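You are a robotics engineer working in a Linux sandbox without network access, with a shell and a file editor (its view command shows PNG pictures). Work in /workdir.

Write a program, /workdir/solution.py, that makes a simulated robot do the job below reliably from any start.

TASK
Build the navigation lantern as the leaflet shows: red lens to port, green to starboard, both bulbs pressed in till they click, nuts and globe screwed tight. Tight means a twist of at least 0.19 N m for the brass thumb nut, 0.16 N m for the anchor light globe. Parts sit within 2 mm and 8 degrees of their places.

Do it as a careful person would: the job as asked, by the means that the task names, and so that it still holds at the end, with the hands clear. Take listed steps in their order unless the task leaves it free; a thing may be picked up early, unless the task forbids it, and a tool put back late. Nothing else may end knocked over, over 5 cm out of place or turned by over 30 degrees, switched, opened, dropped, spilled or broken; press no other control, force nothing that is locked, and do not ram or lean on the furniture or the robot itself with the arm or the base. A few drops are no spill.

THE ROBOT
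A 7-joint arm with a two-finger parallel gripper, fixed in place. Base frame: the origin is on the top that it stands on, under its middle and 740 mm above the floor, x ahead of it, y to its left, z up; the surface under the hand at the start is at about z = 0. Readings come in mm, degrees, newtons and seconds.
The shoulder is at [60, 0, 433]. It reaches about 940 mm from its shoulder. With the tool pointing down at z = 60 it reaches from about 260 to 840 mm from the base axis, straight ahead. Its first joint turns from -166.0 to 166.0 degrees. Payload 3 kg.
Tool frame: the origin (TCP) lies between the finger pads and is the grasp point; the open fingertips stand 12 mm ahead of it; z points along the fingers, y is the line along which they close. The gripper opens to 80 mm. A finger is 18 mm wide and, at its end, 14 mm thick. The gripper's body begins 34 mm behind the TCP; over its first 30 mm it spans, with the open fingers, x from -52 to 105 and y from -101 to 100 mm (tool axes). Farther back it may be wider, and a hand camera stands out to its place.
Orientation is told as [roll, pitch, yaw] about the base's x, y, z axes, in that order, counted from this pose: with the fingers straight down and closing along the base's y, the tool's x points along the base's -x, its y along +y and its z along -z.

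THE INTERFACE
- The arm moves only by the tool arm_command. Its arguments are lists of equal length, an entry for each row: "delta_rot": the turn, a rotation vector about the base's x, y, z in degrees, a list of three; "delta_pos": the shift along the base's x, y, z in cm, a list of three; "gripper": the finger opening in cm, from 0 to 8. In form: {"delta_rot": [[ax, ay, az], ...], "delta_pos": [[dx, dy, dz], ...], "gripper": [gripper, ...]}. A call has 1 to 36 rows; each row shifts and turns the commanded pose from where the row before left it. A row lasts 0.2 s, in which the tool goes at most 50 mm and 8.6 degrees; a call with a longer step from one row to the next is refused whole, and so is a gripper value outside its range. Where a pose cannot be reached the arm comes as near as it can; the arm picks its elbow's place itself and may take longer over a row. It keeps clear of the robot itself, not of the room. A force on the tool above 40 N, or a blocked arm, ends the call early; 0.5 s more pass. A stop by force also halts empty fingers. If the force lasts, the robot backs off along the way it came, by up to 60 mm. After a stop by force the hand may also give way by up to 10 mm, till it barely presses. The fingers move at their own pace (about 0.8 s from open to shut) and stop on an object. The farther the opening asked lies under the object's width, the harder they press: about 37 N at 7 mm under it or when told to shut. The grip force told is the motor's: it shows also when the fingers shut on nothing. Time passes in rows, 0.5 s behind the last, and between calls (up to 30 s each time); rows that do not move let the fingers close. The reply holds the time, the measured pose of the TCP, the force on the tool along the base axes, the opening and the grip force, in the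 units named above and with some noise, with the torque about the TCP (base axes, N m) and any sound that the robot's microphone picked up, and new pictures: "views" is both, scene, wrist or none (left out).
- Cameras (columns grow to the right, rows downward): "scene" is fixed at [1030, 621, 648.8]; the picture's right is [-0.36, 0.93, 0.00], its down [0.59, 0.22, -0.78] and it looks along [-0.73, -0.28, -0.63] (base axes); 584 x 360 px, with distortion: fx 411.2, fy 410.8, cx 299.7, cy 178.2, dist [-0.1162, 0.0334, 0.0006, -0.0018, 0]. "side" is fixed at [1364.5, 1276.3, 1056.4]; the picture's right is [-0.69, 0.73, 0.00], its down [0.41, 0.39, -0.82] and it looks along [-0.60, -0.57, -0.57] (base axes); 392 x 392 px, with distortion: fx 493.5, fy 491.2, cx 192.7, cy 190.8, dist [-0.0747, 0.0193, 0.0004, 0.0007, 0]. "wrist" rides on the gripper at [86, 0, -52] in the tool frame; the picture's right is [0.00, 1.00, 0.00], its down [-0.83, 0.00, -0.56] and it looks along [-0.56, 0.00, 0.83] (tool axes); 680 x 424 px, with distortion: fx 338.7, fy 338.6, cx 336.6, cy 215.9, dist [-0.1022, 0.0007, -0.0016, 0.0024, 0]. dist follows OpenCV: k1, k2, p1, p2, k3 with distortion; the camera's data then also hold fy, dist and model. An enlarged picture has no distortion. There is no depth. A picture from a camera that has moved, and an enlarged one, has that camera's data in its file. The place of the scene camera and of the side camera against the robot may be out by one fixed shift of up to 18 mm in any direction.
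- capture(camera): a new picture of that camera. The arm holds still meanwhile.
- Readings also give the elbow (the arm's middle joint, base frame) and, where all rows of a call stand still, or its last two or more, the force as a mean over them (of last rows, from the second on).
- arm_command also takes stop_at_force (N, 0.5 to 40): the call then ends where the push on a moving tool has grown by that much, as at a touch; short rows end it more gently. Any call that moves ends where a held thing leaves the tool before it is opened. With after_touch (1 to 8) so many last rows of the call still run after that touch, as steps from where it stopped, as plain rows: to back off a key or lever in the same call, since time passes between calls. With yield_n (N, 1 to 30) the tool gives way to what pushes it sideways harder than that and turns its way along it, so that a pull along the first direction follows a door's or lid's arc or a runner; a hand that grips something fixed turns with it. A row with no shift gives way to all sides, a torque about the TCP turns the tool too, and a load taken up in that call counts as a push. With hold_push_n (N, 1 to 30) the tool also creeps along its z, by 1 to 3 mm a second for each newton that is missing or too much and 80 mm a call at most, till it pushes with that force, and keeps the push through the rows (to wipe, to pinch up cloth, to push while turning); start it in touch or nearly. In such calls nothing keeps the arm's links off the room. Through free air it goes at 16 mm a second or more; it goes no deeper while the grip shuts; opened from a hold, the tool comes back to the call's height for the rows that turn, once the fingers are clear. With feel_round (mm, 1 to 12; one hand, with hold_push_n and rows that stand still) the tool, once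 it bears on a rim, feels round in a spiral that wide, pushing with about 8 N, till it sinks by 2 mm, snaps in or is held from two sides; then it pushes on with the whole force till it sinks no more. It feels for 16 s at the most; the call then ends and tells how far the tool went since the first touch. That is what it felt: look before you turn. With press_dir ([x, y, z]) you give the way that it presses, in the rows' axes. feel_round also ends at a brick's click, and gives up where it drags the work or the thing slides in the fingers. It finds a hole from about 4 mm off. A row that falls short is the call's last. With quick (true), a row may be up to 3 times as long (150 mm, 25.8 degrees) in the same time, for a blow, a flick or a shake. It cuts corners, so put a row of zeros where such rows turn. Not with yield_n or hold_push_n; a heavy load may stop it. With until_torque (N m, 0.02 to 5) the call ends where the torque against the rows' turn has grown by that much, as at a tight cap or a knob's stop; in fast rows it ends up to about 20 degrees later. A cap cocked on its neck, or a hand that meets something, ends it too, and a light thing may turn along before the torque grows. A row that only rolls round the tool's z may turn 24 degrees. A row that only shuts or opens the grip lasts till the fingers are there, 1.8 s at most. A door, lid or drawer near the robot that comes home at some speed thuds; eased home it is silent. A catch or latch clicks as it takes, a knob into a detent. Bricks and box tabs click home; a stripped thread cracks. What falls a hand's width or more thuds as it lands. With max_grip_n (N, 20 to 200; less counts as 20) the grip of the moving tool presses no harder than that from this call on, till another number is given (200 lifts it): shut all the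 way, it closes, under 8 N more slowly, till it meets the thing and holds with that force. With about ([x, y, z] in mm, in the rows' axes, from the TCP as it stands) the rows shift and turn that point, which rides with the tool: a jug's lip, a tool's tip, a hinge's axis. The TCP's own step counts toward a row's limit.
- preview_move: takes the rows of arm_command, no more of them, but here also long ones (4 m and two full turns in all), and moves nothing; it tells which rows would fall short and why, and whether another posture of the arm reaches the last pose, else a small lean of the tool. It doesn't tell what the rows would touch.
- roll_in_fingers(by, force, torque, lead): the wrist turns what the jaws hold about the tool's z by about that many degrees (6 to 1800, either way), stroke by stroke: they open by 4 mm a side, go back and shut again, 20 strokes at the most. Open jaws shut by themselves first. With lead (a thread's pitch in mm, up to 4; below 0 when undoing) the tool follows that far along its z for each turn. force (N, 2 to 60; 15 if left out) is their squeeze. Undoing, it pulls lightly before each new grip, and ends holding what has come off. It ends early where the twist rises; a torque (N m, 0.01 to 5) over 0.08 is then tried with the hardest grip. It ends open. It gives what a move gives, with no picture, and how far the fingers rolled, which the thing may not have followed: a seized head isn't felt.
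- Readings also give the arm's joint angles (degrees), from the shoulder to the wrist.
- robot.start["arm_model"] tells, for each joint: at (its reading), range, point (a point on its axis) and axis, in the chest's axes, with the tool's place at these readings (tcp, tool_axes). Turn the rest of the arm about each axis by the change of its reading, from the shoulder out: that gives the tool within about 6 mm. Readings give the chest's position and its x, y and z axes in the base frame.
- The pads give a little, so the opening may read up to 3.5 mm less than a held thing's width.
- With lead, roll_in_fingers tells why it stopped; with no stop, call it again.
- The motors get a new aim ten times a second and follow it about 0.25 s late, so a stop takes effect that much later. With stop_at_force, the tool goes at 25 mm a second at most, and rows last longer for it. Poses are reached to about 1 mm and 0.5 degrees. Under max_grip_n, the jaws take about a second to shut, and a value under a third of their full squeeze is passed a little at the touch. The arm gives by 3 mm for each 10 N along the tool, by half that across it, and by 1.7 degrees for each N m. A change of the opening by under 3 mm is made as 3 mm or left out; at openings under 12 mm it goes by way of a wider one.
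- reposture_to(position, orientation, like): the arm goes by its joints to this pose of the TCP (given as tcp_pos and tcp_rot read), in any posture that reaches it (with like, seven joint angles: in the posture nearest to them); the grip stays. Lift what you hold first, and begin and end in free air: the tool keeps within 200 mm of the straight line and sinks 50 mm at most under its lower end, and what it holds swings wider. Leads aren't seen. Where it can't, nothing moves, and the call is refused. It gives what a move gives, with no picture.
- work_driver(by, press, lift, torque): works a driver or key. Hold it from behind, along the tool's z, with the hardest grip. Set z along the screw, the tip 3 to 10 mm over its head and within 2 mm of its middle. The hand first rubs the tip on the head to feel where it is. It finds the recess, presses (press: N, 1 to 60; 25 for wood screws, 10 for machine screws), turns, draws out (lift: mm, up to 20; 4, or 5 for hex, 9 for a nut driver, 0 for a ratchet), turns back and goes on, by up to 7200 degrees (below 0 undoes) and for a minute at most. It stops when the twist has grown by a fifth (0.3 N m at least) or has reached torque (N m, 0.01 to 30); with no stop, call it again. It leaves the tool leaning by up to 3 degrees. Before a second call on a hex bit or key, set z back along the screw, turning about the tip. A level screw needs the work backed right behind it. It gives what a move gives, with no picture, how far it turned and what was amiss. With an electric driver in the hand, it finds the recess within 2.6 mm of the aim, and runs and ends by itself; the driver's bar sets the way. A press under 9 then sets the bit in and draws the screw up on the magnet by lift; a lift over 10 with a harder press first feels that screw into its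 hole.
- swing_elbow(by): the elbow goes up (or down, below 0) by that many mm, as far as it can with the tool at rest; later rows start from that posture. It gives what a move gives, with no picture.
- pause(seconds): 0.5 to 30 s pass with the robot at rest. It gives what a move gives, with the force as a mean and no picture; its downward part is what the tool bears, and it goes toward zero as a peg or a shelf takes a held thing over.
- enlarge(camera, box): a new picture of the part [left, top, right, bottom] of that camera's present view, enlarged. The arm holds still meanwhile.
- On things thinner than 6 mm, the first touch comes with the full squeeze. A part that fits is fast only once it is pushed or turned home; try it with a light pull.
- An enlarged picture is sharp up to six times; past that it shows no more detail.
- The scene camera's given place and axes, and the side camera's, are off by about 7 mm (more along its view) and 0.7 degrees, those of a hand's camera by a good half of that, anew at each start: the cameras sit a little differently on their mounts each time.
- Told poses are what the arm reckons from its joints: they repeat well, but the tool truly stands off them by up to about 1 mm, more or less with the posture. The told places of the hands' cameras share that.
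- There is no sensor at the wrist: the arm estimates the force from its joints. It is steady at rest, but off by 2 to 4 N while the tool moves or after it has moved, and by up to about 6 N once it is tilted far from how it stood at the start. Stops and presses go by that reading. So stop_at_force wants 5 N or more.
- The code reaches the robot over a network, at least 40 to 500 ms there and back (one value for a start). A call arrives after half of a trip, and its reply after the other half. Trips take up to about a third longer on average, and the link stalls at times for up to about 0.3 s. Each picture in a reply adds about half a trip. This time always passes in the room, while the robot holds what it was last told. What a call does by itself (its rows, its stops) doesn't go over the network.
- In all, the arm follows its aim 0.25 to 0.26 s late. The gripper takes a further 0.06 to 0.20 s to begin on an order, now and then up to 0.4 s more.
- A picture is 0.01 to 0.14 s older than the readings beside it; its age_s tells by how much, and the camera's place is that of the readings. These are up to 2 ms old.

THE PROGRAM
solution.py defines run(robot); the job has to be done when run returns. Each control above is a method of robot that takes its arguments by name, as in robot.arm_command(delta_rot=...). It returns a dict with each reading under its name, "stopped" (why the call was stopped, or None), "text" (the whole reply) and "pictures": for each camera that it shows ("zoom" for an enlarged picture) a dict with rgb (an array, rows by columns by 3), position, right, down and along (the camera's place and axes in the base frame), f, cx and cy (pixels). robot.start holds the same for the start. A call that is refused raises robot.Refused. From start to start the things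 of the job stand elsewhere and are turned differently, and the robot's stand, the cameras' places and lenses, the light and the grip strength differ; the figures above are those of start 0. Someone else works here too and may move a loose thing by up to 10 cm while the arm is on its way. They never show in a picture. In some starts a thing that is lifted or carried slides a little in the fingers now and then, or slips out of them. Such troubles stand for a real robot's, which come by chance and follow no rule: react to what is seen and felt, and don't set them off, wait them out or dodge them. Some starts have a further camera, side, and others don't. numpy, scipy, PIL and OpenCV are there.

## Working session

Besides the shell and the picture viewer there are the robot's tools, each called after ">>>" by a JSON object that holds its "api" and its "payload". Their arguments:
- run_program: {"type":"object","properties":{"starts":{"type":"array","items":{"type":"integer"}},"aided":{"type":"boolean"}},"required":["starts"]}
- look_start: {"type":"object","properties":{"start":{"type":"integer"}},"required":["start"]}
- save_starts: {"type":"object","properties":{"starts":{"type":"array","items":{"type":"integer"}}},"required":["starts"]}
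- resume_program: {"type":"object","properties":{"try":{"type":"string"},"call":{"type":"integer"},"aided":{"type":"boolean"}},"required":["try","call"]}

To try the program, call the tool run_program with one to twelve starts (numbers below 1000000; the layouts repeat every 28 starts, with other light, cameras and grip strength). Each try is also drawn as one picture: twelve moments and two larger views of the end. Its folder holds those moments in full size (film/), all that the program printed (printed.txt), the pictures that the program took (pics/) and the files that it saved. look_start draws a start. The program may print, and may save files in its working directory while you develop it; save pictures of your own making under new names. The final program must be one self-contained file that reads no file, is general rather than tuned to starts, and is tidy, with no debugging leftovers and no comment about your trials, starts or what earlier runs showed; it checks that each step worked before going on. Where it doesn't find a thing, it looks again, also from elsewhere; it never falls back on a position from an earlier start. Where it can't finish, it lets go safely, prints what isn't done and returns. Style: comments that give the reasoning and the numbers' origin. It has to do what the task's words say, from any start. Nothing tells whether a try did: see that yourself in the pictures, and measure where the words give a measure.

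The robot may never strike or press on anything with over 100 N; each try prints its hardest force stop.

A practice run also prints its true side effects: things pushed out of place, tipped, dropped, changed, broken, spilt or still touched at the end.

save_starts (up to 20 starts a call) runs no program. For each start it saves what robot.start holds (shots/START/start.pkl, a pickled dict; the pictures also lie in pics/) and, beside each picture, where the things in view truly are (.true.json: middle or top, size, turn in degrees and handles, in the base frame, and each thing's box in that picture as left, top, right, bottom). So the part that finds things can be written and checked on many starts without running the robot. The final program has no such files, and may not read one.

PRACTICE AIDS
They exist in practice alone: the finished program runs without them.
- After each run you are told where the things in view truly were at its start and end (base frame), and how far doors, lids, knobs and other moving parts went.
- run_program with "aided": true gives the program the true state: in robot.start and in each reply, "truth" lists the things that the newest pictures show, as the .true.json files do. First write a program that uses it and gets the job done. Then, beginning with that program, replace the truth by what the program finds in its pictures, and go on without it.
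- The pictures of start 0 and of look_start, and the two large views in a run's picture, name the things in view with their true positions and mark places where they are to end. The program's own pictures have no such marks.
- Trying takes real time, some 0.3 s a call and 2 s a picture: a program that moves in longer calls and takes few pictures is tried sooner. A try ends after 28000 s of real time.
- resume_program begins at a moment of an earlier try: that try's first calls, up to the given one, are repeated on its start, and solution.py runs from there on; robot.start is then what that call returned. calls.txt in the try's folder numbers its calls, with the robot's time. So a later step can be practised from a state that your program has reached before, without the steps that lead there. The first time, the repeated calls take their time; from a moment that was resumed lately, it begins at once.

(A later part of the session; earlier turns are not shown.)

```bash
cd /workdir; cat src/38_see.py; cat src/70_hand.py
```

```text
# ---------------------------------------------------------------------------------------------
# Finding things by their colours
# ---------------------------------------------------------------------------------------------

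def ramp(v, zero, one):
    return np.clip((v - zero) / (one - zero), 0, 1)


def find_foot(view):
    """The likeliest pose of the foot in a view, and how well it fits: 1 is perfect.

    Seen from above it is a black disc on a white plate with a red and a green label, on khaki.
    """
    red, green, blue = np.log(view.smooth + 4).transpose(2, 0, 1)
    warm, cool = red - green, blue - green
    khaki = ramp(abs(warm - 0.08), 0.13, 0.07) * ramp(abs(cool + 0.22), 0.13, 0.07)
    white = ramp(abs(warm), 0.15, 0.08) * ramp(abs(cool), 0.16, 0.1) * ramp(green, 4.6, 5.0)
    ticks = np.arange(-900, 900, 5.0)
    grid = np.stack(np.meshgrid(ticks, ticks), -1)

    def from_above(picture, z):
        q = carry(inv(view.camera), np.dstack([grid, np.full(grid.shape[:2], z)]))
        uv = view.pixels(q)
        return np.float32(view.sample(uv, picture) * (view.within(uv) & (q[..., 2] > 50)))

    maps = [from_above(white, PLATE_TOP), from_above(khaki, BOARD_TOP),
            from_above(ramp(green, 4.6, 4.2), RIM),
            from_above(ramp(warm, 0.25, 0.45) * ramp(cool, -0.35, -0.2), PLATE_TOP),
            from_above(ramp(warm, -0.1, -0.25) * ramp(cool, 0.05, -0.05), PLATE_TOP)]
    near = grid[150:211, 150:211]
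    best = (0, None)
    for yaw in range(0, 360, 6):
        x, y = (near @ turn(Z, yaw)[:2, :2]).transpose(2, 0, 1)
        r, out = np.hypot(x, y), np.maximum(abs(x) - 85, abs(y) - 100)
        port, starboard = ((abs(x + 51) < 10) & (abs(y - side) < 21) for side in (75, -75))
        areas = [(out < 0) & (r > 60) & ~port & ~starboard, (out > 5) & (out < 30), r < 45,
                 port, starboard]
        score = np.mean([cv2.filter2D(m, -1, np.float32(a / a.sum()))
                         for m, a in zip(maps, areas)], 0)
        if score.max() > best[0]:
            best = (score.max(), pose([*grid.reshape(-1, 2)[score.argmax()], 0], turn(Z, yaw)))
    return best


def ribs_at_ends(view, T, hiding):
    """How ribbed a lens at pose T looks near its bottom and near its top; zeros if it is hidden.

    The ribs on its outer face end 10 mm from its bottom, but only 5.5 mm from its top.
    """
    heights = np.arange(2, 43.1, 0.25)
    normals = turn(np.outer(np.arange(-40, 41, 2), Z)) @ X
    q = carry(inv(view.camera) @ T, 40 * normals[:, None] + heights[:, None] * Z)
    uv = view.pixels(q)
    to_eye = unit(carry(inv(T), view.camera[:3, 3]) - [40, 0, 22])
    clear = (normals @ to_eye > 0.4) & view.within(uv).all(1)
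    for shape, U in hiding:
        hidden = covered(q[:, ::20].reshape(-1, 3), carry(inv(view.camera) @ U, shape.triangles))
        clear &= ~hidden.reshape(len(q), -1).any(1)
    if clear.sum() < 8:
        return 0, 0
    shade = view.sample(uv[clear]).mean(0)
    ripple = np.linalg.norm(shade - gaussian_filter1d(shade, 5, axis=0), axis=1)
    return tuple(ripple[abs(heights - z) < 1.6].mean() for z in (7, 38))


def disc(radius):
    return cv2.getStructuringElement(cv2.MORPH_ELLIPSE, (2 * radius + 1,) * 2)


def grown(mask, by):
    return cv2.dilate(np.uint8(mask), disc(by))


# gain is the area explained less the area contradicted, purity the same as a share, and seen the
# share of the silhouette that is in sight.
Match = namedtuple("Match", "gain purity seen kind T")


class Scan:
    """A view laid flat over the table, a pixel to the millimetre, and sorted by colour.

    hiding are the shapes, with their poses, behind which nothing can be told. khaki is the board's
    colour, for a view that shows too little of it.
    """

    CORNER, SIZE, LEVEL = np.array([-380, -480]), (1040, 620), 25.0

    def __init__(self, view, foot, hiding, khaki=None):
        self.view, self.foot, self.eye = view, foot, carry(inv(foot), view.camera[:3, 3])
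        y, x = np.indices(self.SIZE, np.float32) + self.CORNER[::-1, None, None]
        q = carry(inv(view.camera) @ foot, np.dstack([x, y, np.full(self.SIZE, self.LEVEL)]))
        uv = view.pixels(q)

        def behind(*things):
            return view.sample(uv, grown(np.max([view.mask(*t) for t in things], 0), 3)) > 0

        # Farther off, or at a flatter angle, a lens's wall is under two pixels thick.
        far = np.linalg.norm(q, axis=2) > min(520, 2.2 * (self.eye[2] - self.LEVEL))
        self.open = view.within(uv, 4) & (q[..., 2] > 20) & ~far & ~behind(*hiding)
        self.open[[0, -1]] = self.open[:, [0, -1]] = False
        self.left = self.open.copy()  # what no known part explains yet
        colour = np.log(view.sample(uv) + 4)
        board = self.open & (level_at(x, y) == BOARD_TOP)
        self.khaki = np.median(colour[board], 0) if board.sum() > 8000 or khaki is None else khaki
        r, light, b = np.float32(colour - self.khaki).transpose(2, 0, 1)
        warm, cool = r - light, b - light
        # Against the board, shadows keep their hue, wood is 0.15 warmer, and grey is 0.3 bluer.
        red, green = ramp(warm, 0.35, 0.55), ramp(warm, -0.18, -0.32) * ramp(cool, 0.1, 0)
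        grey = (1 - red) * (1 - green)
        black = ramp(light, -0.7, -1.0) * ramp(b - r, -0.02, 0.08) * grey
        pale = np.maximum(ramp(b - r, 0.08, 0.18), ramp(light, 0.15, 0.3)) * (grey - black)
        # A bulb's yellow dots look like the board: close them.
        pale = np.minimum(cv2.morphologyEx(pale, cv2.MORPH_CLOSE, disc(3)), grey - black)
        brass = ramp(cool, -0.18, -0.3) * ramp(abs(warm - 0.1), 0.25, 0.18) * ramp(light, 0, -0.2)
        self.colours = dict(red=red, green=green, black=black, pale=pale, brass=brass)
        labels, plate = behind((LABELS, foot)), behind((PLATE_BLOCK, foot))
        self.blind = dict(red=labels, green=labels, pale=plate, brass=behind((HOLDERS, foot)))

    def flat(self, points):
        """Where points in the foot's frame fall in the scan."""
        ray = points - self.eye
        stretch = (self.LEVEL - self.eye[2]) / np.minimum(ray[..., 2:], -20)
        return self.eye[:2] + ray[..., :2] * stretch - self.CORNER

    def stencil(self, shape, T, border=7):
        """The silhouette of a shape at pose T, and its corner in the scan."""
        uv = self.flat(carry(inv(self.foot) @ T, shape.triangles))
        corner = np.floor(uv.min((0, 1))).astype(int) - border
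        out = np.zeros((np.ceil(uv.max((0, 1))).astype(int) + border + 1 - corner)[::-1], np.uint8)
        a, b = uv[:, 1] - uv[:, 0], uv[:, 2] - uv[:, 0]
        for triangle in np.int32((uv[a[:, 0] * b[:, 1] > a[:, 1] * b[:, 0]] - corner) * 8):
            cv2.fillConvexPoly(out, triangle, 1, shift=3)
        return out, corner

    def window(self, corner, shape):
        """The index of a rectangle of the scan; beyond the scan its border repeats."""
        return np.ix_(*((corner[1 - i] + np.arange(shape[i])).clip(0, self.SIZE[i] - 1)
                        for i in (0, 1)))

    def evidence(self, kind, within):
        """Where this kind's colours could be seen, and where they are."""
        told = np.float32(within & ~self.blind.get(kind.colours[0], np.False_))
        return told, np.float32(sum(self.colours[c] for c in kind.colours)) * told

    def match(self, kind, T, slide=0, evidence=None):
        """Slides a part's silhouette to where it covers most of its colour and little else."""
        inside, corner = self.stencil(kind.shape, T)
        band = grown(inside, 6) - grown(inside, 2)
        told, own = (m[self.window(corner - slide, np.add(inside.shape, 2 * slide))]
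                     for m in evidence or self.evidence(kind, self.open))
        seen, hit, spill = (cv2.matchTemplate(m, np.float32(k), cv2.TM_CCORR)
                            for m, k in ((told, inside), (own, inside), (own, band)))
        gain = 2 * hit - seen - spill
        at = np.unravel_index(gain.argmax(), gain.shape)
        shrink = (self.eye[2] - carry(T, kind.shape.middle)[2]) / (self.eye[2] - self.LEVEL)
        return Match(gain[at], hit[at] / (seen[at] + spill[at] + 1), seen[at] / inside.sum(), kind,
                     shifted(T, self.foot[:3, :2] @ np.subtract(at[::-1], slide) * shrink))

    def sharpness(self, match):
        """Pixels to the millimetre on a matched part, less by the share that is hidden."""
        middle = carry(inv(self.view.camera) @ match.T, match.kind.shape.middle)
        return match.seen * self.view.f[0] / np.linalg.norm(middle)

    def explain(self, kind, T):
        inside, corner = self.stencil(kind.shape, T)
        self.left[self.window(corner, inside.shape)] &= grown(inside, 3) == 0

    def patches(self):
        """The largest coloured patch that is left and could be a part, again and again."""
        some = sum(m * ~self.blind.get(c, np.False_) for c, m in self.colours.items())
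        for _ in range(20):
            _, labels, stats, _ = cv2.connectedComponentsWithStats(
                np.uint8(cv2.GaussianBlur(some * self.left, (0, 0), 1.2) > 0.55))
            area = stats[:, cv2.CC_STAT_AREA]
            # From a nut's third to the deck with a neighbour; the background is larger.
            area = np.where((area > 130) & (area < 25000), area, 0)
            if not area.any():
                return
            yield labels == area.argmax()

    def guesses(self, patch):
        """The parts, in each way that they can rest, that would best explain a patch."""
        rows, columns = np.nonzero(patch)
        ray = np.r_[self.CORNER + [columns.mean(), rows.mean()], self.LEVEL] - self.eye
        slide = int(max(np.ptp(rows), np.ptp(columns)) / 3) + 12
        found = []
        for kind in KINDS:
            if self.colours[kind.colours[0]][patch].sum() < max(50, 0.15 * len(rows)):
                continue
            evidence = self.evidence(kind, self.left)
            for rest in range(len(kind.rests)):
                height = carry(kind.resting(rest, 0, 0, BOARD_TOP, 0), kind.shape.middle)[2]
                x, y, _ = self.eye + ray * (height - self.eye[2]) / ray[2]
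                round_ = kind.turned and abs(kind.rests[rest][2, 2]) > 0.5
                ring = [self.match(kind, self.foot @ kind.resting(rest, x, y, level_at(x, y), yaw),
                                   slide, evidence) for yaw in range(0, 360, 360 if round_ else 12)]
                found += [m for i, m in enumerate(ring)
                          if m.gain >= max(ring[i - 1].gain, ring[(i + 1) % len(ring)].gain)]
        return sorted((m for m in found if m.purity > 0.4 and m.seen > 0.35), key=lambda m: -m.gain)
# ---------------------------------------------------------------------------------------------
# Taking parts, carrying them and putting them in
# ---------------------------------------------------------------------------------------------

GRIP = 30  # N: enough to push a part home, and short of the full squeeze
TOUCH = 8  # N: twice what the force reading errs while the arm moves


def apart(A, B, point=(0, 0, 0)):
    """How far two poses carry a point apart, and by how many degrees they differ."""
    return np.linalg.norm(carry(A, point) - carry(B, point)), np.linalg.norm(rotvec(inv(A) @ B))


def near(A, B, mm, degrees, point=(0, 0, 0)):
    return np.less(apart(A, B, point), (mm, degrees)).all()


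class Hand(Bench):
    """Moves parts. held is the part in the fingers, with its pose in the tool's frame as last
    seen; gripped is that pose as it was taken, or where it has slid to since.

    A planner takes the ground, a kind, its pose and the possible picks, and gives a carry or None.
    """

    def __init__(self, robot):
        super().__init__(robot)
        self.held, self.gripped, self.held_width = None, None, 0.0

    def toward(self, seats):
        return lambda ground, kind, T, picks: choose_carry(self.chain, ground, self.foot, kind, T,
                                                           seats, picks)

    def away_from(self, point, distance):
        def planner(ground, kind, T, picks):
            spots, cost = free_spots(self.chain, ground, self.foot, carry(T, kind.shape.middle))
            cost = cost + 10 * (np.linalg.norm((spots - point)[:, :2], axis=1) < distance)
            return next((option for rest in range(len(kind.rests)) for option in
                         set_downs(self.chain, ground, kind, picks, rest, spots, cost)), None)
        return planner

    def anyhow(self, ground, kind, T, picks):
        spots = free_spots(self.chain, ground, self.foot, carry(T, kind.shape.middle))
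        return next(iter(tumbles(self.chain, ground, kind, picks[0], *spots)), None)

    def plan(self, part, planner, without=()):
        """A carry for a loose part, by a square grasp if there is one, and not one that failed."""
        ground = self.ground([part, *without])
        for awkward in (False, True):
            picks = [p for p in list_picks(self.chain, ground, part.kind, part.T, awkward)
                     if not any(near(part.T @ p.reach, T, 8, 10) for T in self.failed)]
            plan = picks and planner(ground, part.kind, part.T, picks)
            if plan:
                return plan
        return None

    def rise(self, by=HOVER):
        """Goes straight up, or as far as the arm can."""
        arm = self.arm
        if not (arm.along(column(self.chain, arm.aim, arm.joints)[0][:int(by / 15) + 1], 20)
                or arm.short):
            raise Trouble(f"stopped on the way up: {arm.stopped}")

    def sink(self, T, q, slow, force=TOUCH):
        """Comes straight down to T, slowly for the last few mm; False if it touched on the way."""
        arm = self.arm
        way = [U for U in column(self.chain, T, q)[0][:0:-1]
               if T[2, 3] + slow < U[2, 3] < arm.aim[2, 3] - 5]
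        # The arm stops a quarter of a second late: at 1.5 mm a row that adds only 6 N.
        poses = arm.legs([arm.aim, *way, raised(T, slow)], 5) + arm.between(raised(T, slow), T, 1.5)
        return arm.follow(poses, stop_at_force=force)

    def approach(self, part, planner, plan):
        """Brings the hand over a part and looks again; gives the part and the carry for it."""
        kind = part.kind
        for _ in range(4):
            self.failed.append(part.T @ plan.reach)
            self.travel(*above(self.chain, self.failed[-1], plan.pick_q, HOVER), self.ground())
            self.failed.pop()
            self.open_wide()
            former, self.lost = part, part.middle()
            found = self.notice(self.look(around(former.middle(), kind.shape.radius + 25)), former)
            if former in self.loose:
                return former, plan
            found = [p for p in found if p.kind is kind]
            if not found:
                break
            part = min(found, key=lambda p: np.linalg.norm(p.middle() - former.middle()))
            if kind.turned:
                part.T = part.T @ pose(R=turn(Z, heading((inv(part.T) @ former.T)[:3, 0])))
            if near(part.T, former.T, 3, 6, kind.shape.middle):
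                return part, plan
            part.T = kind.levelled(part.T)
            plan = self.plan(part, planner)
            if plan is None:
                break
        raise Trouble(f"the {kind.name} is no longer as it was seen")

    def grasp(self, part, plan):
        """Comes down on a part from above, and shuts the fingers on it."""
        arm, reach = self.arm, part.T @ plan.reach
        arm.grip(plan.opening)
        self.sink(raised(reach, -1.5 * plan.touch), plan.pick_q, 6 if plan.touch else 1)
        if arm.tool[2, 3] - reach[2, 3] > 3 or arm.short:
            raise Trouble(f"the hand was stopped on its way down to the {part.kind.name}")
        arm.grip(0, max_grip_n=GRIP)
        if abs(arm.width - plan.width) > 3:
            arm.grip(plan.opening)
            raise Trouble(f"the fingers did not shut on the {part.kind.name}")
        # The pads centre the part and square it, but along them it stays where it stood.
        missed = untwist(inv(reach) @ arm.tool) * (1, 0, 1, 0, 1, 0)
        self.gripped, self.held_width = inv(plan.grasp @ twist(missed)), arm.width
        self.held = Part(part.kind, self.gripped)

    def take(self, part, planner, plan):
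        """Grips a loose part and lifts it; gives the carry."""
        part, plan = self.approach(part, planner, plan)
        self.failed.append(part.T @ plan.reach)
        self.grasp(part, plan)
        self.failed.pop()
        self.loose.remove(part)
        self.lost = None
        self.rise()
        return plan

    def holding(self):
        return self.held is not None and self.arm.width > max(2, 0.6 * self.held_width)

    def still_held(self):
        if not self.holding():
            raise Trouble(f"the {self.held.kind.name} has left the fingers")

    def inspect(self):
        """Measures how the held part sits in the fingers."""
        self.still_held()
        shape = self.held.kind.shape
        view = self.look(around(carry(self.arm.tool @ self.held.T, shape.middle), shape.radius + 5))

        def fit(start, spread, reach):
            sighting = self.sighting(view, shape, lambda x: view.nearer(
                view.tool @ twist(x[:6]) @ start, shape, x[6]), self.lantern())
            x = settle([sighting], spread, reach)
            outline = sighting.rim.sum()
            return twist(x[:6]) @ start, sighting.support * min(1, outline / 40), outline

        # One picture tells little of depth, so the part is taken to be within about half a
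        # millimetre of where it was gripped, unless it is clearly seen to have slid or swung.
        T, support, outline = fit(self.gripped, [0.7, 0.7, 0.4, 0.5, 1, 1.5, 1.5], 3)
        if outline < 35:
            return  # it is hidden, as a screen may be behind the large bulb
        if support < 0.8 or not near(T, self.gripped, 1.8, 2.5, shape.middle):
            down = -view.tool[2, :3] * (1, 0, 1)
            starts = [pose(down * by, turn(Y, swing)) @ self.gripped for by in (0, 4, 8)
                      for swing in range(-24, 25, 12) if support < 0.8]
            fits = [fit(start, [2, 0.7, 3, 1, 5, 3, 1], 4) for start in [self.gripped, *starts]]
            slid = max(fits, key=lambda f: f[1] + 0.12 * (f is fits[0]))
            if slid[1] > max(0.7, support - 0.05):
                T, support, _ = slid
                self.gripped = T
        if support > 0.55:
            self.held.T = T

    def replan(self, planner):
        """A carry for the held part as it sits in the fingers now."""
        kind, grasp = self.held.kind, inv(self.held.T)
        final = kind.fits(grasp, self.held_width)
        pick = Carry(0, grasp, grasp, 0, self.held_width, False, self.arm.joints, final)
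        state = self.ground(), kind, self.arm.aim @ self.held.T, [pick]
        plan = planner(*state) or self.away_from(self.foot[:3, 3], 0)(*state) or self.anyhow(*state)
        if plan is None:
            raise Trouble(f"no place to put the {kind.name} down")
        return plan

    def bring(self, planner, plan):
        """Carries the held part over its target; gives the carry as it stands by then."""
        kind, ground = self.held.kind, self.ground()
        self.inspect()
        for _ in range(4):
            if plan is None or not near(inv(plan.grasp), self.held.T, 4, 6):
                plan = self.replan(planner)
            # Its lower end stays 14 mm over all that is near its way down.
            cloud = carry(plan.target, kind.cloud)
            rise = ground.height(cloud, 14).max() + 14 - cloud[:, 2].min()
            self.travel(*above(self.chain, plan.put, plan.put_q, max(rise, 30)), ground,
                        carry(self.held.T, kind.cloud[::4]))
            self.inspect()
            if near(inv(plan.grasp), self.held.T, 4, 6):
                return plan
        raise Trouble(f"the {kind.name} keeps sliding in the fingers")

    def let_go(self):
        self.arm.grip(release_for(self.held_width))
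        self.held = None

    def set_down(self, plan):
        """Lowers the held part till it touches the board, and leaves it there."""
        arm, kind = self.arm, self.held.kind
        upright = plan.target[2, 2] > 0.9
        tool = plan.target @ inv(self.held.T) if upright else raised(plan.put, -2 * TIP_GAP)
        self.sink(raised(tool, -4), plan.put_q, 9, 6)
        self.still_held()
        if arm.tool[2, 3] - tool[2, 3] > 5:
            raise Trouble(f"the {kind.name} met something above the board")
        self.let_go()
        self.loose.append(Part(kind, plan.target))
        self.rise()

    def make_room(self, part, planner):
        """Sets aside the neighbour that keeps the hand from a part, the tallest first.

        If none does, the part itself is moved in any way that the hand can.
        """
        others = [p for p in self.loose if 0 < np.linalg.norm(p.middle() - part.middle()) < 230]
        others.sort(key=lambda p: -p.middle()[2])
        aside, moves = self.away_from(part.middle(), 230), []
        if self.plan(part, planner, others):
            moves = [(p, aside) for p in others if self.plan(part, planner, [p])]
            moves += [(p, aside) for p in others]
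        for thing, way in moves + [(part, self.away_from(part.middle(), 100)), (part, self.anyhow)]:
            plan = self.plan(thing, way)
            if plan:
                return self.set_down(self.bring(way, self.take(thing, way, plan)))
        self.failed.append(pose(part.middle()))
        raise Trouble(f"the hand can't get at the {part.kind.name}")

    def fetch(self, kind, seats):
        """Brings a part of this kind over one of the seats, held so that it can go in."""
        planner = self.toward(seats)
        for _ in range(9):
            part = self.find(kind)
            if kind in LENSES:
                self.tell_top(part)
            plan = self.plan(part, planner)
            if plan is None:
                self.make_room(part, planner)
                continue
            plan = self.bring(planner, self.take(part, planner, plan))
            if plan.final:
                return plan
            self.set_down(plan)
        raise Trouble(f"the {kind.name} never came to stand where it can be taken")

    def steer(self, T):
        """Comes down to T till the arm reads it within 0.3 mm sideways; gives the aim's offset.

        The joints stick a little, and come to rest otherwise after each small move up and down.
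        """
        arm, offset = self.arm, np.zeros(3)
        for _ in range(4):
            miss = (arm.tool - T)[:3, 3] * (1, 1, 0)
            if np.linalg.norm(miss) < 0.3:
                break
            offset -= 0.5 * miss
            arm.follow([shifted(T, offset + 4 * Z), shifted(T, offset + 2 * Z), shifted(T, offset)])
        return offset

    def lower(self, tool, entry, home, feel):
        """Comes down toward a pose, feeling round where it meets the rim; True if it got in."""
        arm, felt = self.arm, not feel
        over = raised(tool, entry + 3)
        if arm.line(over, 5, stop_at_force=TOUCH):
            arm.line(shifted(tool, self.steer(over) - 3 * Z), 1.5, stop_at_force=TOUCH)
        for _ in range(3):
            self.still_held()
            height = arm.tool[2, 3] - tool[2, 3]
            if height < home and felt or height > entry + 4:
                break
            arm.follow([arm.aim] * 2, hold_push_n=TOUCH, feel_round=2.5)
            felt = felt or "sank" in (arm.stopped or "")
            if arm.tool[2, 3] - tool[2, 3] > max(home, height - 1.5):
                break
        return felt and arm.tool[2, 3] - tool[2, 3] < home

    def put_in(self, plan, entry, home, feel=False):
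        """Lowers the held part into its seat; gives the tool's pose for the part fully home.

        The part meets the seat's rim entry mm above that pose, and is in when under home mm.
        With feel, it has to be felt held from the sides as well.
        """
        arm, kind, top, aside = self.arm, self.held.kind, self.arm.aim[2, 3], np.zeros(3)
        bottom = kind.shape.corners[kind.shape.corners[:, 2] < 0.1]
        for _ in range(5):
            foot = self.foot_in(self.look(), [(kind.shape, arm.tool @ self.held.T)])
            seat = foot @ inv(self.foot) @ plan.target
            tool = shifted(seat @ inv(self.held.T), aside)
            arm.line(raised(tool, top - tool[2, 3]))
            got_in = self.lower(tool, entry, home, feel)
            # With one end on the rim a part swings in the fingers and the hand sinks all the same.
            self.inspect()
            T = arm.tool @ self.held.T
            if got_in and carry(inv(seat) @ T, bottom)[:, 2].max() < home + 1.5:
                return raised(arm.tool, (seat - T)[2, 3])
            # It leans away from the end that is caught, and that is the way it has to go.
            lean = T[:3, 2] * (1, 1, 0)
            aside += 0.7 * unit(lean) * (np.linalg.norm(lean) > 0.03)
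            arm.line(raised(arm.aim, top - arm.aim[2, 3]), 10)
            self.inspect()
        raise Trouble(f"the {kind.name} does not go into its place")

    def recover(self):
        """After a trouble: frees the hand, and sets down what it still holds."""
        arm = self.arm
        if self.held and not self.holding():
            self.held, self.lost = None, np.r_[arm.tool[:2, 3], 20]
        if not self.held and arm.opening == 0:
            arm.grip(release_for(arm.width))
        if arm.aim[2, 3] < STUD_TOP + HOVER:
            self.rise()
        if self.held:
            self.notice(self.look(), hiding=[(self.held.kind.shape, arm.tool @ self.held.T)])
            aside = self.away_from(arm.tool[:3, 3], 50)
            self.set_down(self.bring(aside, None))

    def withdraw(self):
        self.recover()
        self.rise(150)
```

```bash
cd /workdir; cat src/35_kinds.py; cat src/dev_log.py; cat tmp/hooks.py; cat src/90_run.py; cat build.py; grep -n '#' runs/033_start68/trace.txt | sed -n 1,70p | cut -c1-220
```

```text
Pinch = namedtuple("Pinch", "point closing width cost leans", defaults=[np.arange(-180, 180, 7.5)])


class Kind:
    """A kind of part: its shape, the ways it can rest and the ways the fingers can take it.

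    The hand may come at a pinch from any side of its closing direction; lean is its angle from
    straight above the upright part. Only grasps that lean by most_lean or less can put the part
    in its place. turned says that it is round; usual are the rests in which it is mostly found.
    """

    def __init__(self, name, colours, shape, rests, pinches, most_lean, turned=False, usual=(0,)):
        self.name, self.colours = name, colours.split()
        self.shape, self.turned, self.usual = shape, turned, usual
        self.rests = [np.eye(3)] + rests
        found = []
        for point, closing, width, cost, leans in pinches:
            for y in (unit(closing), -unit(closing)):
                level = abs(y[2]) < 0.5
                z = -Z if level else X
                for lean in leans:
                    found.append((pose(point, turn(y, lean) @ np.c_[np.cross(y, z), y, z]), width,
                                  cost, level and abs(lean) <= most_lean))
        self.grasps, self.widths, self.costs, self.final = map(np.array, zip(*found))
        self.cloud = shape.surface(2.5)

    def bite(self, G):
        """For tool poses G in the part's frame: how far to each side it reaches between the
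        fingers, and how far inside the pads they first touch it (below zero: not with the pads).
        """
        G = G.astype(np.float32)
        x, y, z = ((self.cloud - G[:, None, :3, 3]) @ G[:, :3, :3]).transpose(2, 0, 1)
        # Behind the pads the fingers stand back by more than 2.5 mm.
        between = np.where((abs(x) < 9) & (z < 12), [y, -y] - 2.5 * (z < -10), -99)
        sides = between.max(2)
        inside = np.where(between > sides[..., None] - 0.7, np.minimum(9 - abs(x), 12 - abs(z)), -1)
        on_palm = ((abs(x) < 20) & (z < -31)).any(1)
        return sides, np.where(on_palm, -1, inside.max(2).min(0))

    def fits(self, G, width):
        """Whether a grasp G is close to one that can put the part in its place."""
        same = self.grasps[self.final & (abs(self.widths - width) < 3)]
        return ((np.linalg.norm(same[:, :3, 3] - G[:3, 3], axis=1) < 9)
                & (same[:, :3, 2] @ G[:3, 2] > np.cos(np.radians(12)))).any()

    def standing(self, R, x, y, level):
        """The pose, turned by R, in which it touches this level with its middle over x, y."""
        middle = R @ self.shape.middle
        return pose([x - middle[0], y - middle[1], level - (self.shape.corners @ R[2]).min()], R)

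    def resting(self, rest, x, y, level, yaw):
        return self.standing(turn(Z, yaw) @ self.rests[rest], x, y, level)

    def levelled(self, T):
        """The same pose; a round part that lies is taken to lie with its y level."""
        if self.turned and abs(T[2, 2]) < 0.9:
            return T @ pose(R=turn(Z, heading(-T[2, :3])))
        return T

    def is_odd(self, T):
        return self.rest_of(T) not in self.usual

    def rest_of(self, T):
        return int(np.argmax([self.levelled(T)[2, :3] @ R[2] for R in self.rests]))


def round_pinches(heights, width, cost=0):
    return [Pinch([0, 0, z], turn(Z, a) @ Y, width, cost + 0.5 * k)
            for k, z in enumerate(heights) for a in range(0, 180, 15)]


def bulb_kind(name, base, body, length):
    pinches = round_pinches([length - 7], 2 * body) + [Pinch([0, 0, length / 2], Z, length, 2)]
    return Kind(name, "pale", bulb_shape(base, body, length), [ON_SIDE, ON_HEAD], pinches, 0, True,
                usual=(0, 1))


def lens_kind(name, colour, span):
    # By the wall, with the whole finger on it. The square pads turn a curved wall till it is in
    # line with their nearer side, so the hand must lean by well under 45 degrees.
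    leans = np.arange(-37.5, 38, 7.5)
    pinches = [Pinch(turn(Z, a) @ [38, 0, 36], turn(Z, a) @ X, 4.5, abs(a) / 15, leans)
               for a in range(-40, 41, 10) if abs(a) < span / 2 - 15]
    # Or by the two ends, or by the top and the bottom.
    end = turn(Z, span / 2) @ [40, 0, 0]
    pinches += [Pinch([end[0], 0, z], Y, 2 * end[1], 2) for z in (32, 22)]
    pinches += [Pinch([38, 0, 22.5], Z, 45, 2)]
    return Kind(name, colour, lens_shape(span), [turn(Y, -90), ON_SIDE], pinches, 25)


ON_SIDE, ON_HEAD = turn(Y, 90), turn(Y, 180)
LARGE_BULB = bulb_kind("large bulb", 7.5, 12, 40)
SMALL_BULB = bulb_kind("small bulb", 5.5, 9.2, 38)
RED_LENS = lens_kind("red lens", "red", 93)
GREEN_LENS = lens_kind("green lens", "green", 93)
STERN_LENS = lens_kind("stern lens", "pale", 115.9)
# A fallen screen is propped up by its flange: 5.4 mm over 24 mm is 13 degrees.
LIGHT_SCREEN = Kind("screen", "black", SCREEN,
                    [turn(X, 90) @ turn(Z, 13), turn(X, -90) @ turn(Z, -13), ON_SIDE],
                    [Pinch([-2.5, 0, 37], Y, 5, 0), Pinch([0, 0, 35], X, 27, 1.5),
                     Pinch([0, 0, 23], X, 27, 2)], 25)
LANTERN_DECK = Kind("deck", "black pale", DECK, [], round_pinches([19.5], 40), 0)
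THUMB_NUT = Kind("nut", "brass", NUT, [ON_SIDE, ON_HEAD],
                 round_pinches([15, 10, 19], 24.6), 0, True)
# The globe is best taken by its glass, so that its wider cap rests on the pads if it slides.
ANCHOR_GLOBE = Kind("globe", "black pale", GLOBE, [ON_SIDE, ON_HEAD],
                    round_pinches([34], 50) + round_pinches([46, 8], 53, 1), 0, True)
LENSES = [RED_LENS, GREEN_LENS, STERN_LENS]
TOP_FOR_BOTTOM = pose([0, 0, 45], turn(X, 180))
KINDS = [LARGE_BULB, LIGHT_SCREEN, RED_LENS, GREEN_LENS, STERN_LENS, LANTERN_DECK, THUMB_NUT,
         SMALL_BULB, ANCHOR_GLOBE]
import pickle, time, traceback
np.set_printoptions(precision=2, suppress=True, linewidth=200)
class Spy:
    """dev only: records all calls"""
    def __init__(self, robot):
        self._r = robot; self.start = robot.start; self.Refused = robot.Refused; self.log = [('start', {}, robot.start)]
        self._f = open('trace.txt', 'w'); self._p = open('log.pkl', 'wb'); pickle.dump(self.log[0], self._p); self.n = 0; self.t = 0
    def say(self, *a):
        print('   #', *a, file=self._f, flush=True)
    def __getattr__(self, name):
        fn = getattr(self._r, name)
        def call(**kw):
            self.n += 1
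            short = {k: v for k, v in kw.items() if k not in ('delta_pos', 'delta_rot', 'gripper', 'like')}
            for k in ('position', 'orientation', 'box'):
                if k in short: short[k] = np.round(short[k], 1).tolist()
            if 'delta_pos' in kw:
                short = dict(n=len(kw['gripper']), d=np.round(np.sum(kw['delta_pos'], 0) * 10, 1).tolist(), r=np.round(np.sum(kw['delta_rot'], 0), 1).tolist(), g=round(kw['gripper'][-1] * 10, 1), **short)
            try: r = fn(**kw)
            except Exception as e:
                print(self.n, name, short, 'REFUSED', e, file=self._f, flush=True); pickle.dump((name, kw, None), self._p); raise
            known = ('time', 'tcp_pos', 'tcp_rot', 'wrist_force', 'wrist_torque', 'width', 'grasp_force', 'joint angles', 'elbow', 'chest position', 'chest axes', 'text', 'pictures', 'truth', 'stopped', "joints allow a turn about the tool's z of")
            extra = [l for l in r['text'].split('\n') if l.split(':')[0] not in known and not l.startswith(('zoom', 'wrist', 'scene', 'side', 'picture'))]
            s = ''; self.t = r.get('time', 0)
            if 'tcp_pos' in r and name not in ('enlarge', 'capture'): s = 't%.0f p%s r%s F%s M%s w%s g%s' % (r['time'], r['tcp_pos'], r['tcp_rot'], r['wrist_force'], r['wrist_torque'], r['width'], r['grasp_force'])
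            print(self.n, name, str(short).replace("'", '').replace(', ', ','), '->', s.replace(', ', ','), r['stopped'] or '', ' | '.join(extra), file=self._f, flush=True)
            r2 = dict(r)
            if 'pictures' in r2: r2['pictures'] = {k: dict(v, rgb=cv2.imencode('.png', v['rgb'])[1]) for k, v in r2['pictures'].items()}
            pickle.dump((name, kw, r2), self._p); self._p.flush()
            return r
        return call
# dev hooks: logging, overlays, state save/restore
import os
def _overlay(view,items,gam=0.6):
    im=(255*(view.rgb/255.)**gam).astype(np.uint8)[...,::-1].copy()
    for shape,T in items:
        Tc=inv(view.camera)@T
        try: P,al,rim=visible_edges(view,shape,Tc,count=250)
        except Exception: continue
        for (u,v),r in zip(view.pixels(carry(Tc,P)),rim): im[int(round(v)),int(round(u))]=(0,0,255) if r else (255,255,0)
    return im
def _snap(b,name,items): cv2.imwrite('o%04d_%s.jpg'%(b.robot.n,name.replace(' ','_')),_overlay(b.last,items),[1,92])
def _wrap(cls,name):
    def deco(f):
        old=getattr(cls,name); setattr(cls,name,lambda self,*a,**k: f(old,self,*a,**k))
    return deco
def _f(v): return str(np.round(v,1).tolist()).replace(' ','')
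@_wrap(Bench,'look')
def _(old,b,*a,**k): b.last=old(b,*a,**k); return b.last
@_wrap(Bench,'notice')
def _(old,b,view,*a,**k):
    t=time.process_time(); was=list(b.loose); r=old(b,view,*a,**k); last,b.last=b.last,view
    b.robot.say('notice %.1fs'%(time.process_time()-t),['%s r%d %s s%.1f'%(p.kind.name,p.kind.rest_of(p.T),_f(p.middle()),p.sharp) for p in r],'gone',[p.kind.name for p in was if p not in b.loose])
    _snap(b,'notice%d'%(id(view)%997),[(p.kind.shape,p.T) for p in b.loose]); b.last=last; return r
@_wrap(Bench,'foot_in')
def _(old,b,view,*a):
    F=old(b,view,*a); b.robot.say('foot',np.round(untwist(inv(b.foot)@F),2)); return F
@_wrap(Hand,'plan')
def _(old,b,part,*a):
    t=time.process_time(); c=old(b,part,*a)
    b.robot.say('plan %.1fs'%(time.process_time()-t),part.kind.name,c and 'cost %.1f final %s w%.0f o%.0f T%d tilt %.0f>%.0f to %s r%d'%(c.cost,c.final,c.width,c.opening,c.touch,angle((part.T@c.reach)[:3,2],-Z),angle(c.put[:3,2],-Z),_f(c.target[:3,3]),part.kind.rest_of(c.target))); return c
@_wrap(Hand,'replan')
def _(old,b,*a):
    c=old(b,*a); b.robot.say('REPLAN',c.final,_f(c.target[:3,3])); return c
@_wrap(Hand,'inspect')
def _(old,b):
    T=b.gripped; FITS.clear(); s=old(b); b.robot.say('inhand',b.held.kind.name,FITS[0],np.round(untwist(b.held.T@inv(T)),1),'w',b.arm.width,'' if T is b.gripped else 'SLID')
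    _snap(b,'hand',[(b.held.kind.shape,b.last.tool@b.held.T)]); return s
@_wrap(Hand,'lower')
def _(old,b,tool,*a):
    n=b.robot.n; r=old(b,tool,*a); F=b.arm.tool[:3,:3]; b.robot.say('lower',b.held.kind.name,r,'off',_f(F.T@(b.arm.tool-tool)[:3,3]*(1,1,-1)),'calls',b.robot.n-n); return r
@_wrap(Hand,'put_in')
def _(old,b,*a,**k):
    n=b.robot.n; T=old(b,*a,**k); b.robot.say('put_in',b.held.kind.name,'height %.1f'%(b.arm.tool-T)[2,3],'calls',b.robot.n-n); return T
@_wrap(Job,'measure')
def _(old,b,name,point,fit):
    def f():
        s,r=fit()
        if name=='nut': b.robot.say('gap %.2f sup %.2f'%(r[0],s)); _snap(b,'gap',[(NUT,pose(r[1]+(r[0]-17)*Z))])
        else:
            p=b.fresh; b.robot.say('sits',name,'%.2f'%s,np.round(np.r_[carry(inv(p.T)@r,p.kind.shape.middle)-p.kind.shape.middle,rotvec(inv(p.T)@r)],1)); _snap(b,'sits',[(p.kind.shape,r)])
        return s,r
    return old(b,name,point,f)
FITS=[]; _settle=settle
def settle(S,*a,**k):
    x=_settle(S,*a,**k); FITS.append('%.2f/%d'%(S[0].support,S[0].rim.sum())); del FITS[40:]; return x
_ribs=ribs_at_ends
def ribs_at_ends(view,T,hiding):
    r=_ribs(view,T,hiding)
    if SPY: SPY[0].say('RIBS',_f(r),'up %.1f'%T[2,2]); pickle.dump((view,T,hiding),open('ribs%04d.pkl'%SPY[0].n,'wb')) if 0 else np.savez('ribs%04d.npz'%SPY[0].n,T=T,camera=view.camera,rgb=view.rgb,f=view.f,centre=view.centre)
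    return r
_print=print
def print(*a,**k):
    _print(*a,**k)
    if 'file' not in k and SPY: SPY[0].say('>>',*a)
SPY=[]
def save_state(b,k):
    pk=lambda L:[(p.kind.name,p.T,p.sharp) for p in L]
    st=dict(mount=b.mount,foot=b.foot,leaf=b.leaflet[1],khaki=b.khaki,on_tool=b.on_tool,aim=b.arm.aim,opening=b.arm.opening,loose=pk(b.loose),mounted=pk(b.mounted),call=b.robot.n,k=k,start=b.robot.start0)
    pickle.dump(st,open('state%02d.pkl'%k,'wb')); b.robot.say('STATE',k,'call',b.robot.n)
def load_state(robot,path):
    st=pickle.load(open(path,'rb')); now=robot.start; robot.start=robot.start0=st['start']; b=Job(robot); b.arm.note(now); robot.n=st['call']; K={k.name:k for k in KINDS}
    b.mount,b.foot,b.khaki,b.on_tool,b.arm.aim,b.arm.opening=[st[k] for k in('mount','foot','khaki','on_tool','aim','opening')]; b.leaflet=leaflet_room(3),st['leaf']
    b.loose,b.mounted=[[Part(K[n],T,None,s) for n,T,s in st[x]] for x in('loose','mounted')]
    return b,st['k']
def dev_run(robot,stop=99,resume=None,skip=(),then=None):
    robot=Spy(robot); SPY.append(robot); robot.start0=dict(robot.start,pictures={'wrist':robot.start['pictures']['wrist']}) if not resume else None; t0=time.time()
    job,k=load_state(robot,resume) if resume else (Job(robot),0)
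    steps=list(job.steps())
    while k<min(stop,len(steps)):
        if k not in skip:
            if not job.attempt(*steps[k][1:]): print('NOT DONE',k,steps[k][0]); break
            robot.say('DONE',k,steps[k][0],'t%.0f real %.0f'%(robot.t,time.time()-t0))
        k+=1; save_state(job,k)
    else: print('reached',k,'t%.0f real %.0f calls %d'%(robot.t,time.time()-t0,robot.n))
    if then: then(job)
    job.attempt(job.withdraw)
def run(robot):
    job = Job(robot)
    steps = list(job.steps())
    while steps and job.attempt(*steps[0][1:]):
        print("Done:", steps.pop(0)[0])
    if steps:
        print("Not done:", "; ".join(step[0] for step in steps))
    job.attempt(job.withdraw)
import sys,glob
# python build.py -> final; python build.py "dev_run(robot, stop=3)" -> dev build
main=sys.argv[1] if len(sys.argv)>1 else None
files=sorted(glob.glob('/workdir/src/[0-9]*.py'))
if main: files+=['/workdir/src/dev_log.py','/workdir/tmp/hooks.py']+sys.argv[2:]
text='\n\n\n'.join(open(f).read().strip('\n') for f in files)+'\n'
if main: text+='def run(robot):\n    '+main+'\n'
open('/workdir/solution.py','w').write(text); compile(text,'solution.py','exec')
print(len(text.split('\n')),'lines')
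23:   # notice 6.3s ['deck r0 [194.7,230.8,17.6] s0.7', 'globe r0 [25.7,289.8,36.1] s0.8', 'screen r0 [392.4,415.1,31.3] s0.6', 'small bulb r1 [173.1,430.9,17.9] s0.8', 'nut r0 [286.2,448.0,16.5] s0.7', 'nut r0 [202.5,33
24:   # notice 3.9s ['green lens r0 [635.4,232.4,31.2] s0.7', 'red lens r0 [644.4,382.2,31.2] s0.8', 'stern lens r0 [750.3,316.1,31.2] s0.8', 'small bulb r1 [469.9,152.3,18.1] s0.5'] gone []
25:   # notice 7.6s ['screen r0 [421.9,172.1,31.5] s0.7', 'screen r0 [391.2,415.6,31.4] s1.2', 'small bulb r1 [477.4,143.7,17.6] s0.6'] gone ['screen', 'small bulb']
26:   # notice 3.7s ['small bulb r0 [475.8,169.8,27.8] s0.7'] gone []
27:   # notice 4.1s [] gone []
28:   # notice 1.4s ['large bulb r1 [476.5,158.2,20.8] s0.3'] gone ['small bulb']
29:   # DONE 0 find the lantern's foot and its parts t0 real 222
30:   # STATE 1 call 22
34:   # notice 4.8s ['large bulb r1 [476.4,158.2,20.8] s1.7'] gone ['small bulb', 'large bulb']
35:   # plan 0.5s large bulb cost 2.2 final False w24 o36 T0 tilt 0>0 to [681.0,199.7,20.8] r1
40:   # notice 3.0s ['screen r0 [424.9,172.5,31.6] s3.5', 'large bulb r1 [476.8,158.3,21.1] s4.5'] gone ['large bulb', 'screen']
47:   # inhand large bulb 1.00/149 [ 0.2  0.1  0.1 -0.   0.1  0.2] w 22.7 
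53:   # inhand large bulb 1.00/151 [ 0.2  0.1  0.1 -0.  -0.1  0.2] w 22.7 
61:   # notice 1.1s ['large bulb r1 [685.2,180.1,21.1] s1.7', 'green lens r0 [636.0,232.1,31.3] s2.1'] gone ['green lens', 'large bulb']
62:   # plan 0.4s large bulb cost 9.8 final False w24 o36 T0 tilt 30>60 to [714.4,220.0,8.8] r0
66:   # notice 1.5s ['large bulb r1 [685.2,180.9,21.2] s3.4'] gone ['large bulb']
73:   # inhand large bulb 1.00/233 [ 0.1  0.1  0.1  0.2 -0.1 -0.3] w 23.0 
79:   # inhand large bulb 1.00/227 [ 0.1  0.   0.1  0.1 -0.3  0.1] w 22.7 
87:   # notice 1.6s ['stern lens r0 [750.8,315.9,31.4] s1.5', 'large bulb r0 [714.0,219.8,28.9] s1.7'] gone ['stern lens', 'large bulb']
88:   # plan 0.2s large bulb cost 1.3 final True w24 o36 T0 tilt 0>0 to [394.4,280.0,45.3] r0
92:   # notice 1.2s ['large bulb r0 [713.6,220.4,29.1] s5.4'] gone ['large bulb']
99:   # inhand large bulb 0.90/261 [ 0.4  0.1  0.2  0.1 -0.2 -0.8] w 23.7 
105:   # inhand large bulb 1.00/279 [ 0.4  0.1  0.2  0.1 -0.2 -1. ] w 23.7 
108:   # foot [-0.35 -0.05 -0.22 -0.06 -0.01 -0.01]
113:   # lower large bulb True off [0.2,-0.7,1.1] calls 3
116:   # inhand large bulb 0.98/147 [ 0.4  0.1  0.2  0.1 -0.1 -2.1] w 23.7 
117:   # put_in large bulb height 1.2 calls 8
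121:   # DONE 1 press the large bulb in t199 real 466
122:   # STATE 2 call 93
128:   # notice 1.8s [] gone []
132:   # notice 1.7s [] gone []
136:   # notice 1.5s [] gone []
140:   # notice 2.1s ['screen r0 [392.0,416.4,31.7] s2.3', 'nut r0 [286.9,449.1,16.4] s2.1'] gone ['nut', 'screen']
141:   # plan 0.1s screen cost 1.5 final True w5 o17 T0 tilt 0>0 to [423.8,292.2,45.3] r0
145:   # notice 1.3s ['screen r0 [391.4,416.6,31.8] s4.5'] gone ['screen']
152:   # inhand screen 0.99/232 [ 0.2  0.1  0.1 -0.1 -0.1  0. ] w 5.1 
156:   # inhand screen 0.99/232 [ 0.3  0.   0.1 -0.  -0.5  0.2] w 5.1 
159:   # foot [ 0.13 -0.28  0.21  0.05  0.08 -0.01]
164:   # lower screen True off [-0.0,-0.1,-0.2] calls 3
167:   # inhand screen 0.99/170 [ 0.3  0.1 -0.  -0.2 -1.2 -0.2] w 5.1 
168:   # put_in screen height -0.1 calls 8
175:   # sits screen 0.98 [ 0.2 -0.1  0.9 -0.1  0.6  0.1]
176:   # DONE 2 set the port screen in t0 real 575
177:   # STATE 3 call 133
181:   # notice 1.5s [] gone []
185:   # notice 1.6s [] gone []
189:   # notice 1.5s [] gone []
193:   # notice 0.2s [] gone []
197:   # notice 0.2s [] gone []
201:   # notice 2.4s ['deck r0 [194.8,231.8,18.0] s2.2', 'nut r0 [45.8,397.6,16.3] s1.1'] gone ['deck', 'nut']
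205:   # notice 1.9s ['globe r0 [25.8,289.9,36.2] s2.3'] gone ['globe']
209:   # notice 0.2s [] gone []
213:   # notice 0.1s [] gone []
217:   # notice 0.2s [] gone []
221:   # notice 0.2s [] gone []
225:   # notice 0.2s [] gone []
229:   # notice 0.2s [] gone []
233:   # notice 0.1s [] gone []
237:   # notice 0.2s [] gone []
241:   # notice 0.2s [] gone []
245:   # notice 1.4s [] gone []
249:   # notice 1.1s [] gone []
250:   # >> Trouble: no screen is to be seen
255:   # notice 1.5s [] gone []
259:   # notice 1.8s [] gone []
263:   # notice 1.7s [] gone []
267:   # notice 0.1s [] gone []
271:   # notice 0.1s [] gone []
275:   # notice 0.1s [] gone []
279:   # notice 0.1s [] gone []
```

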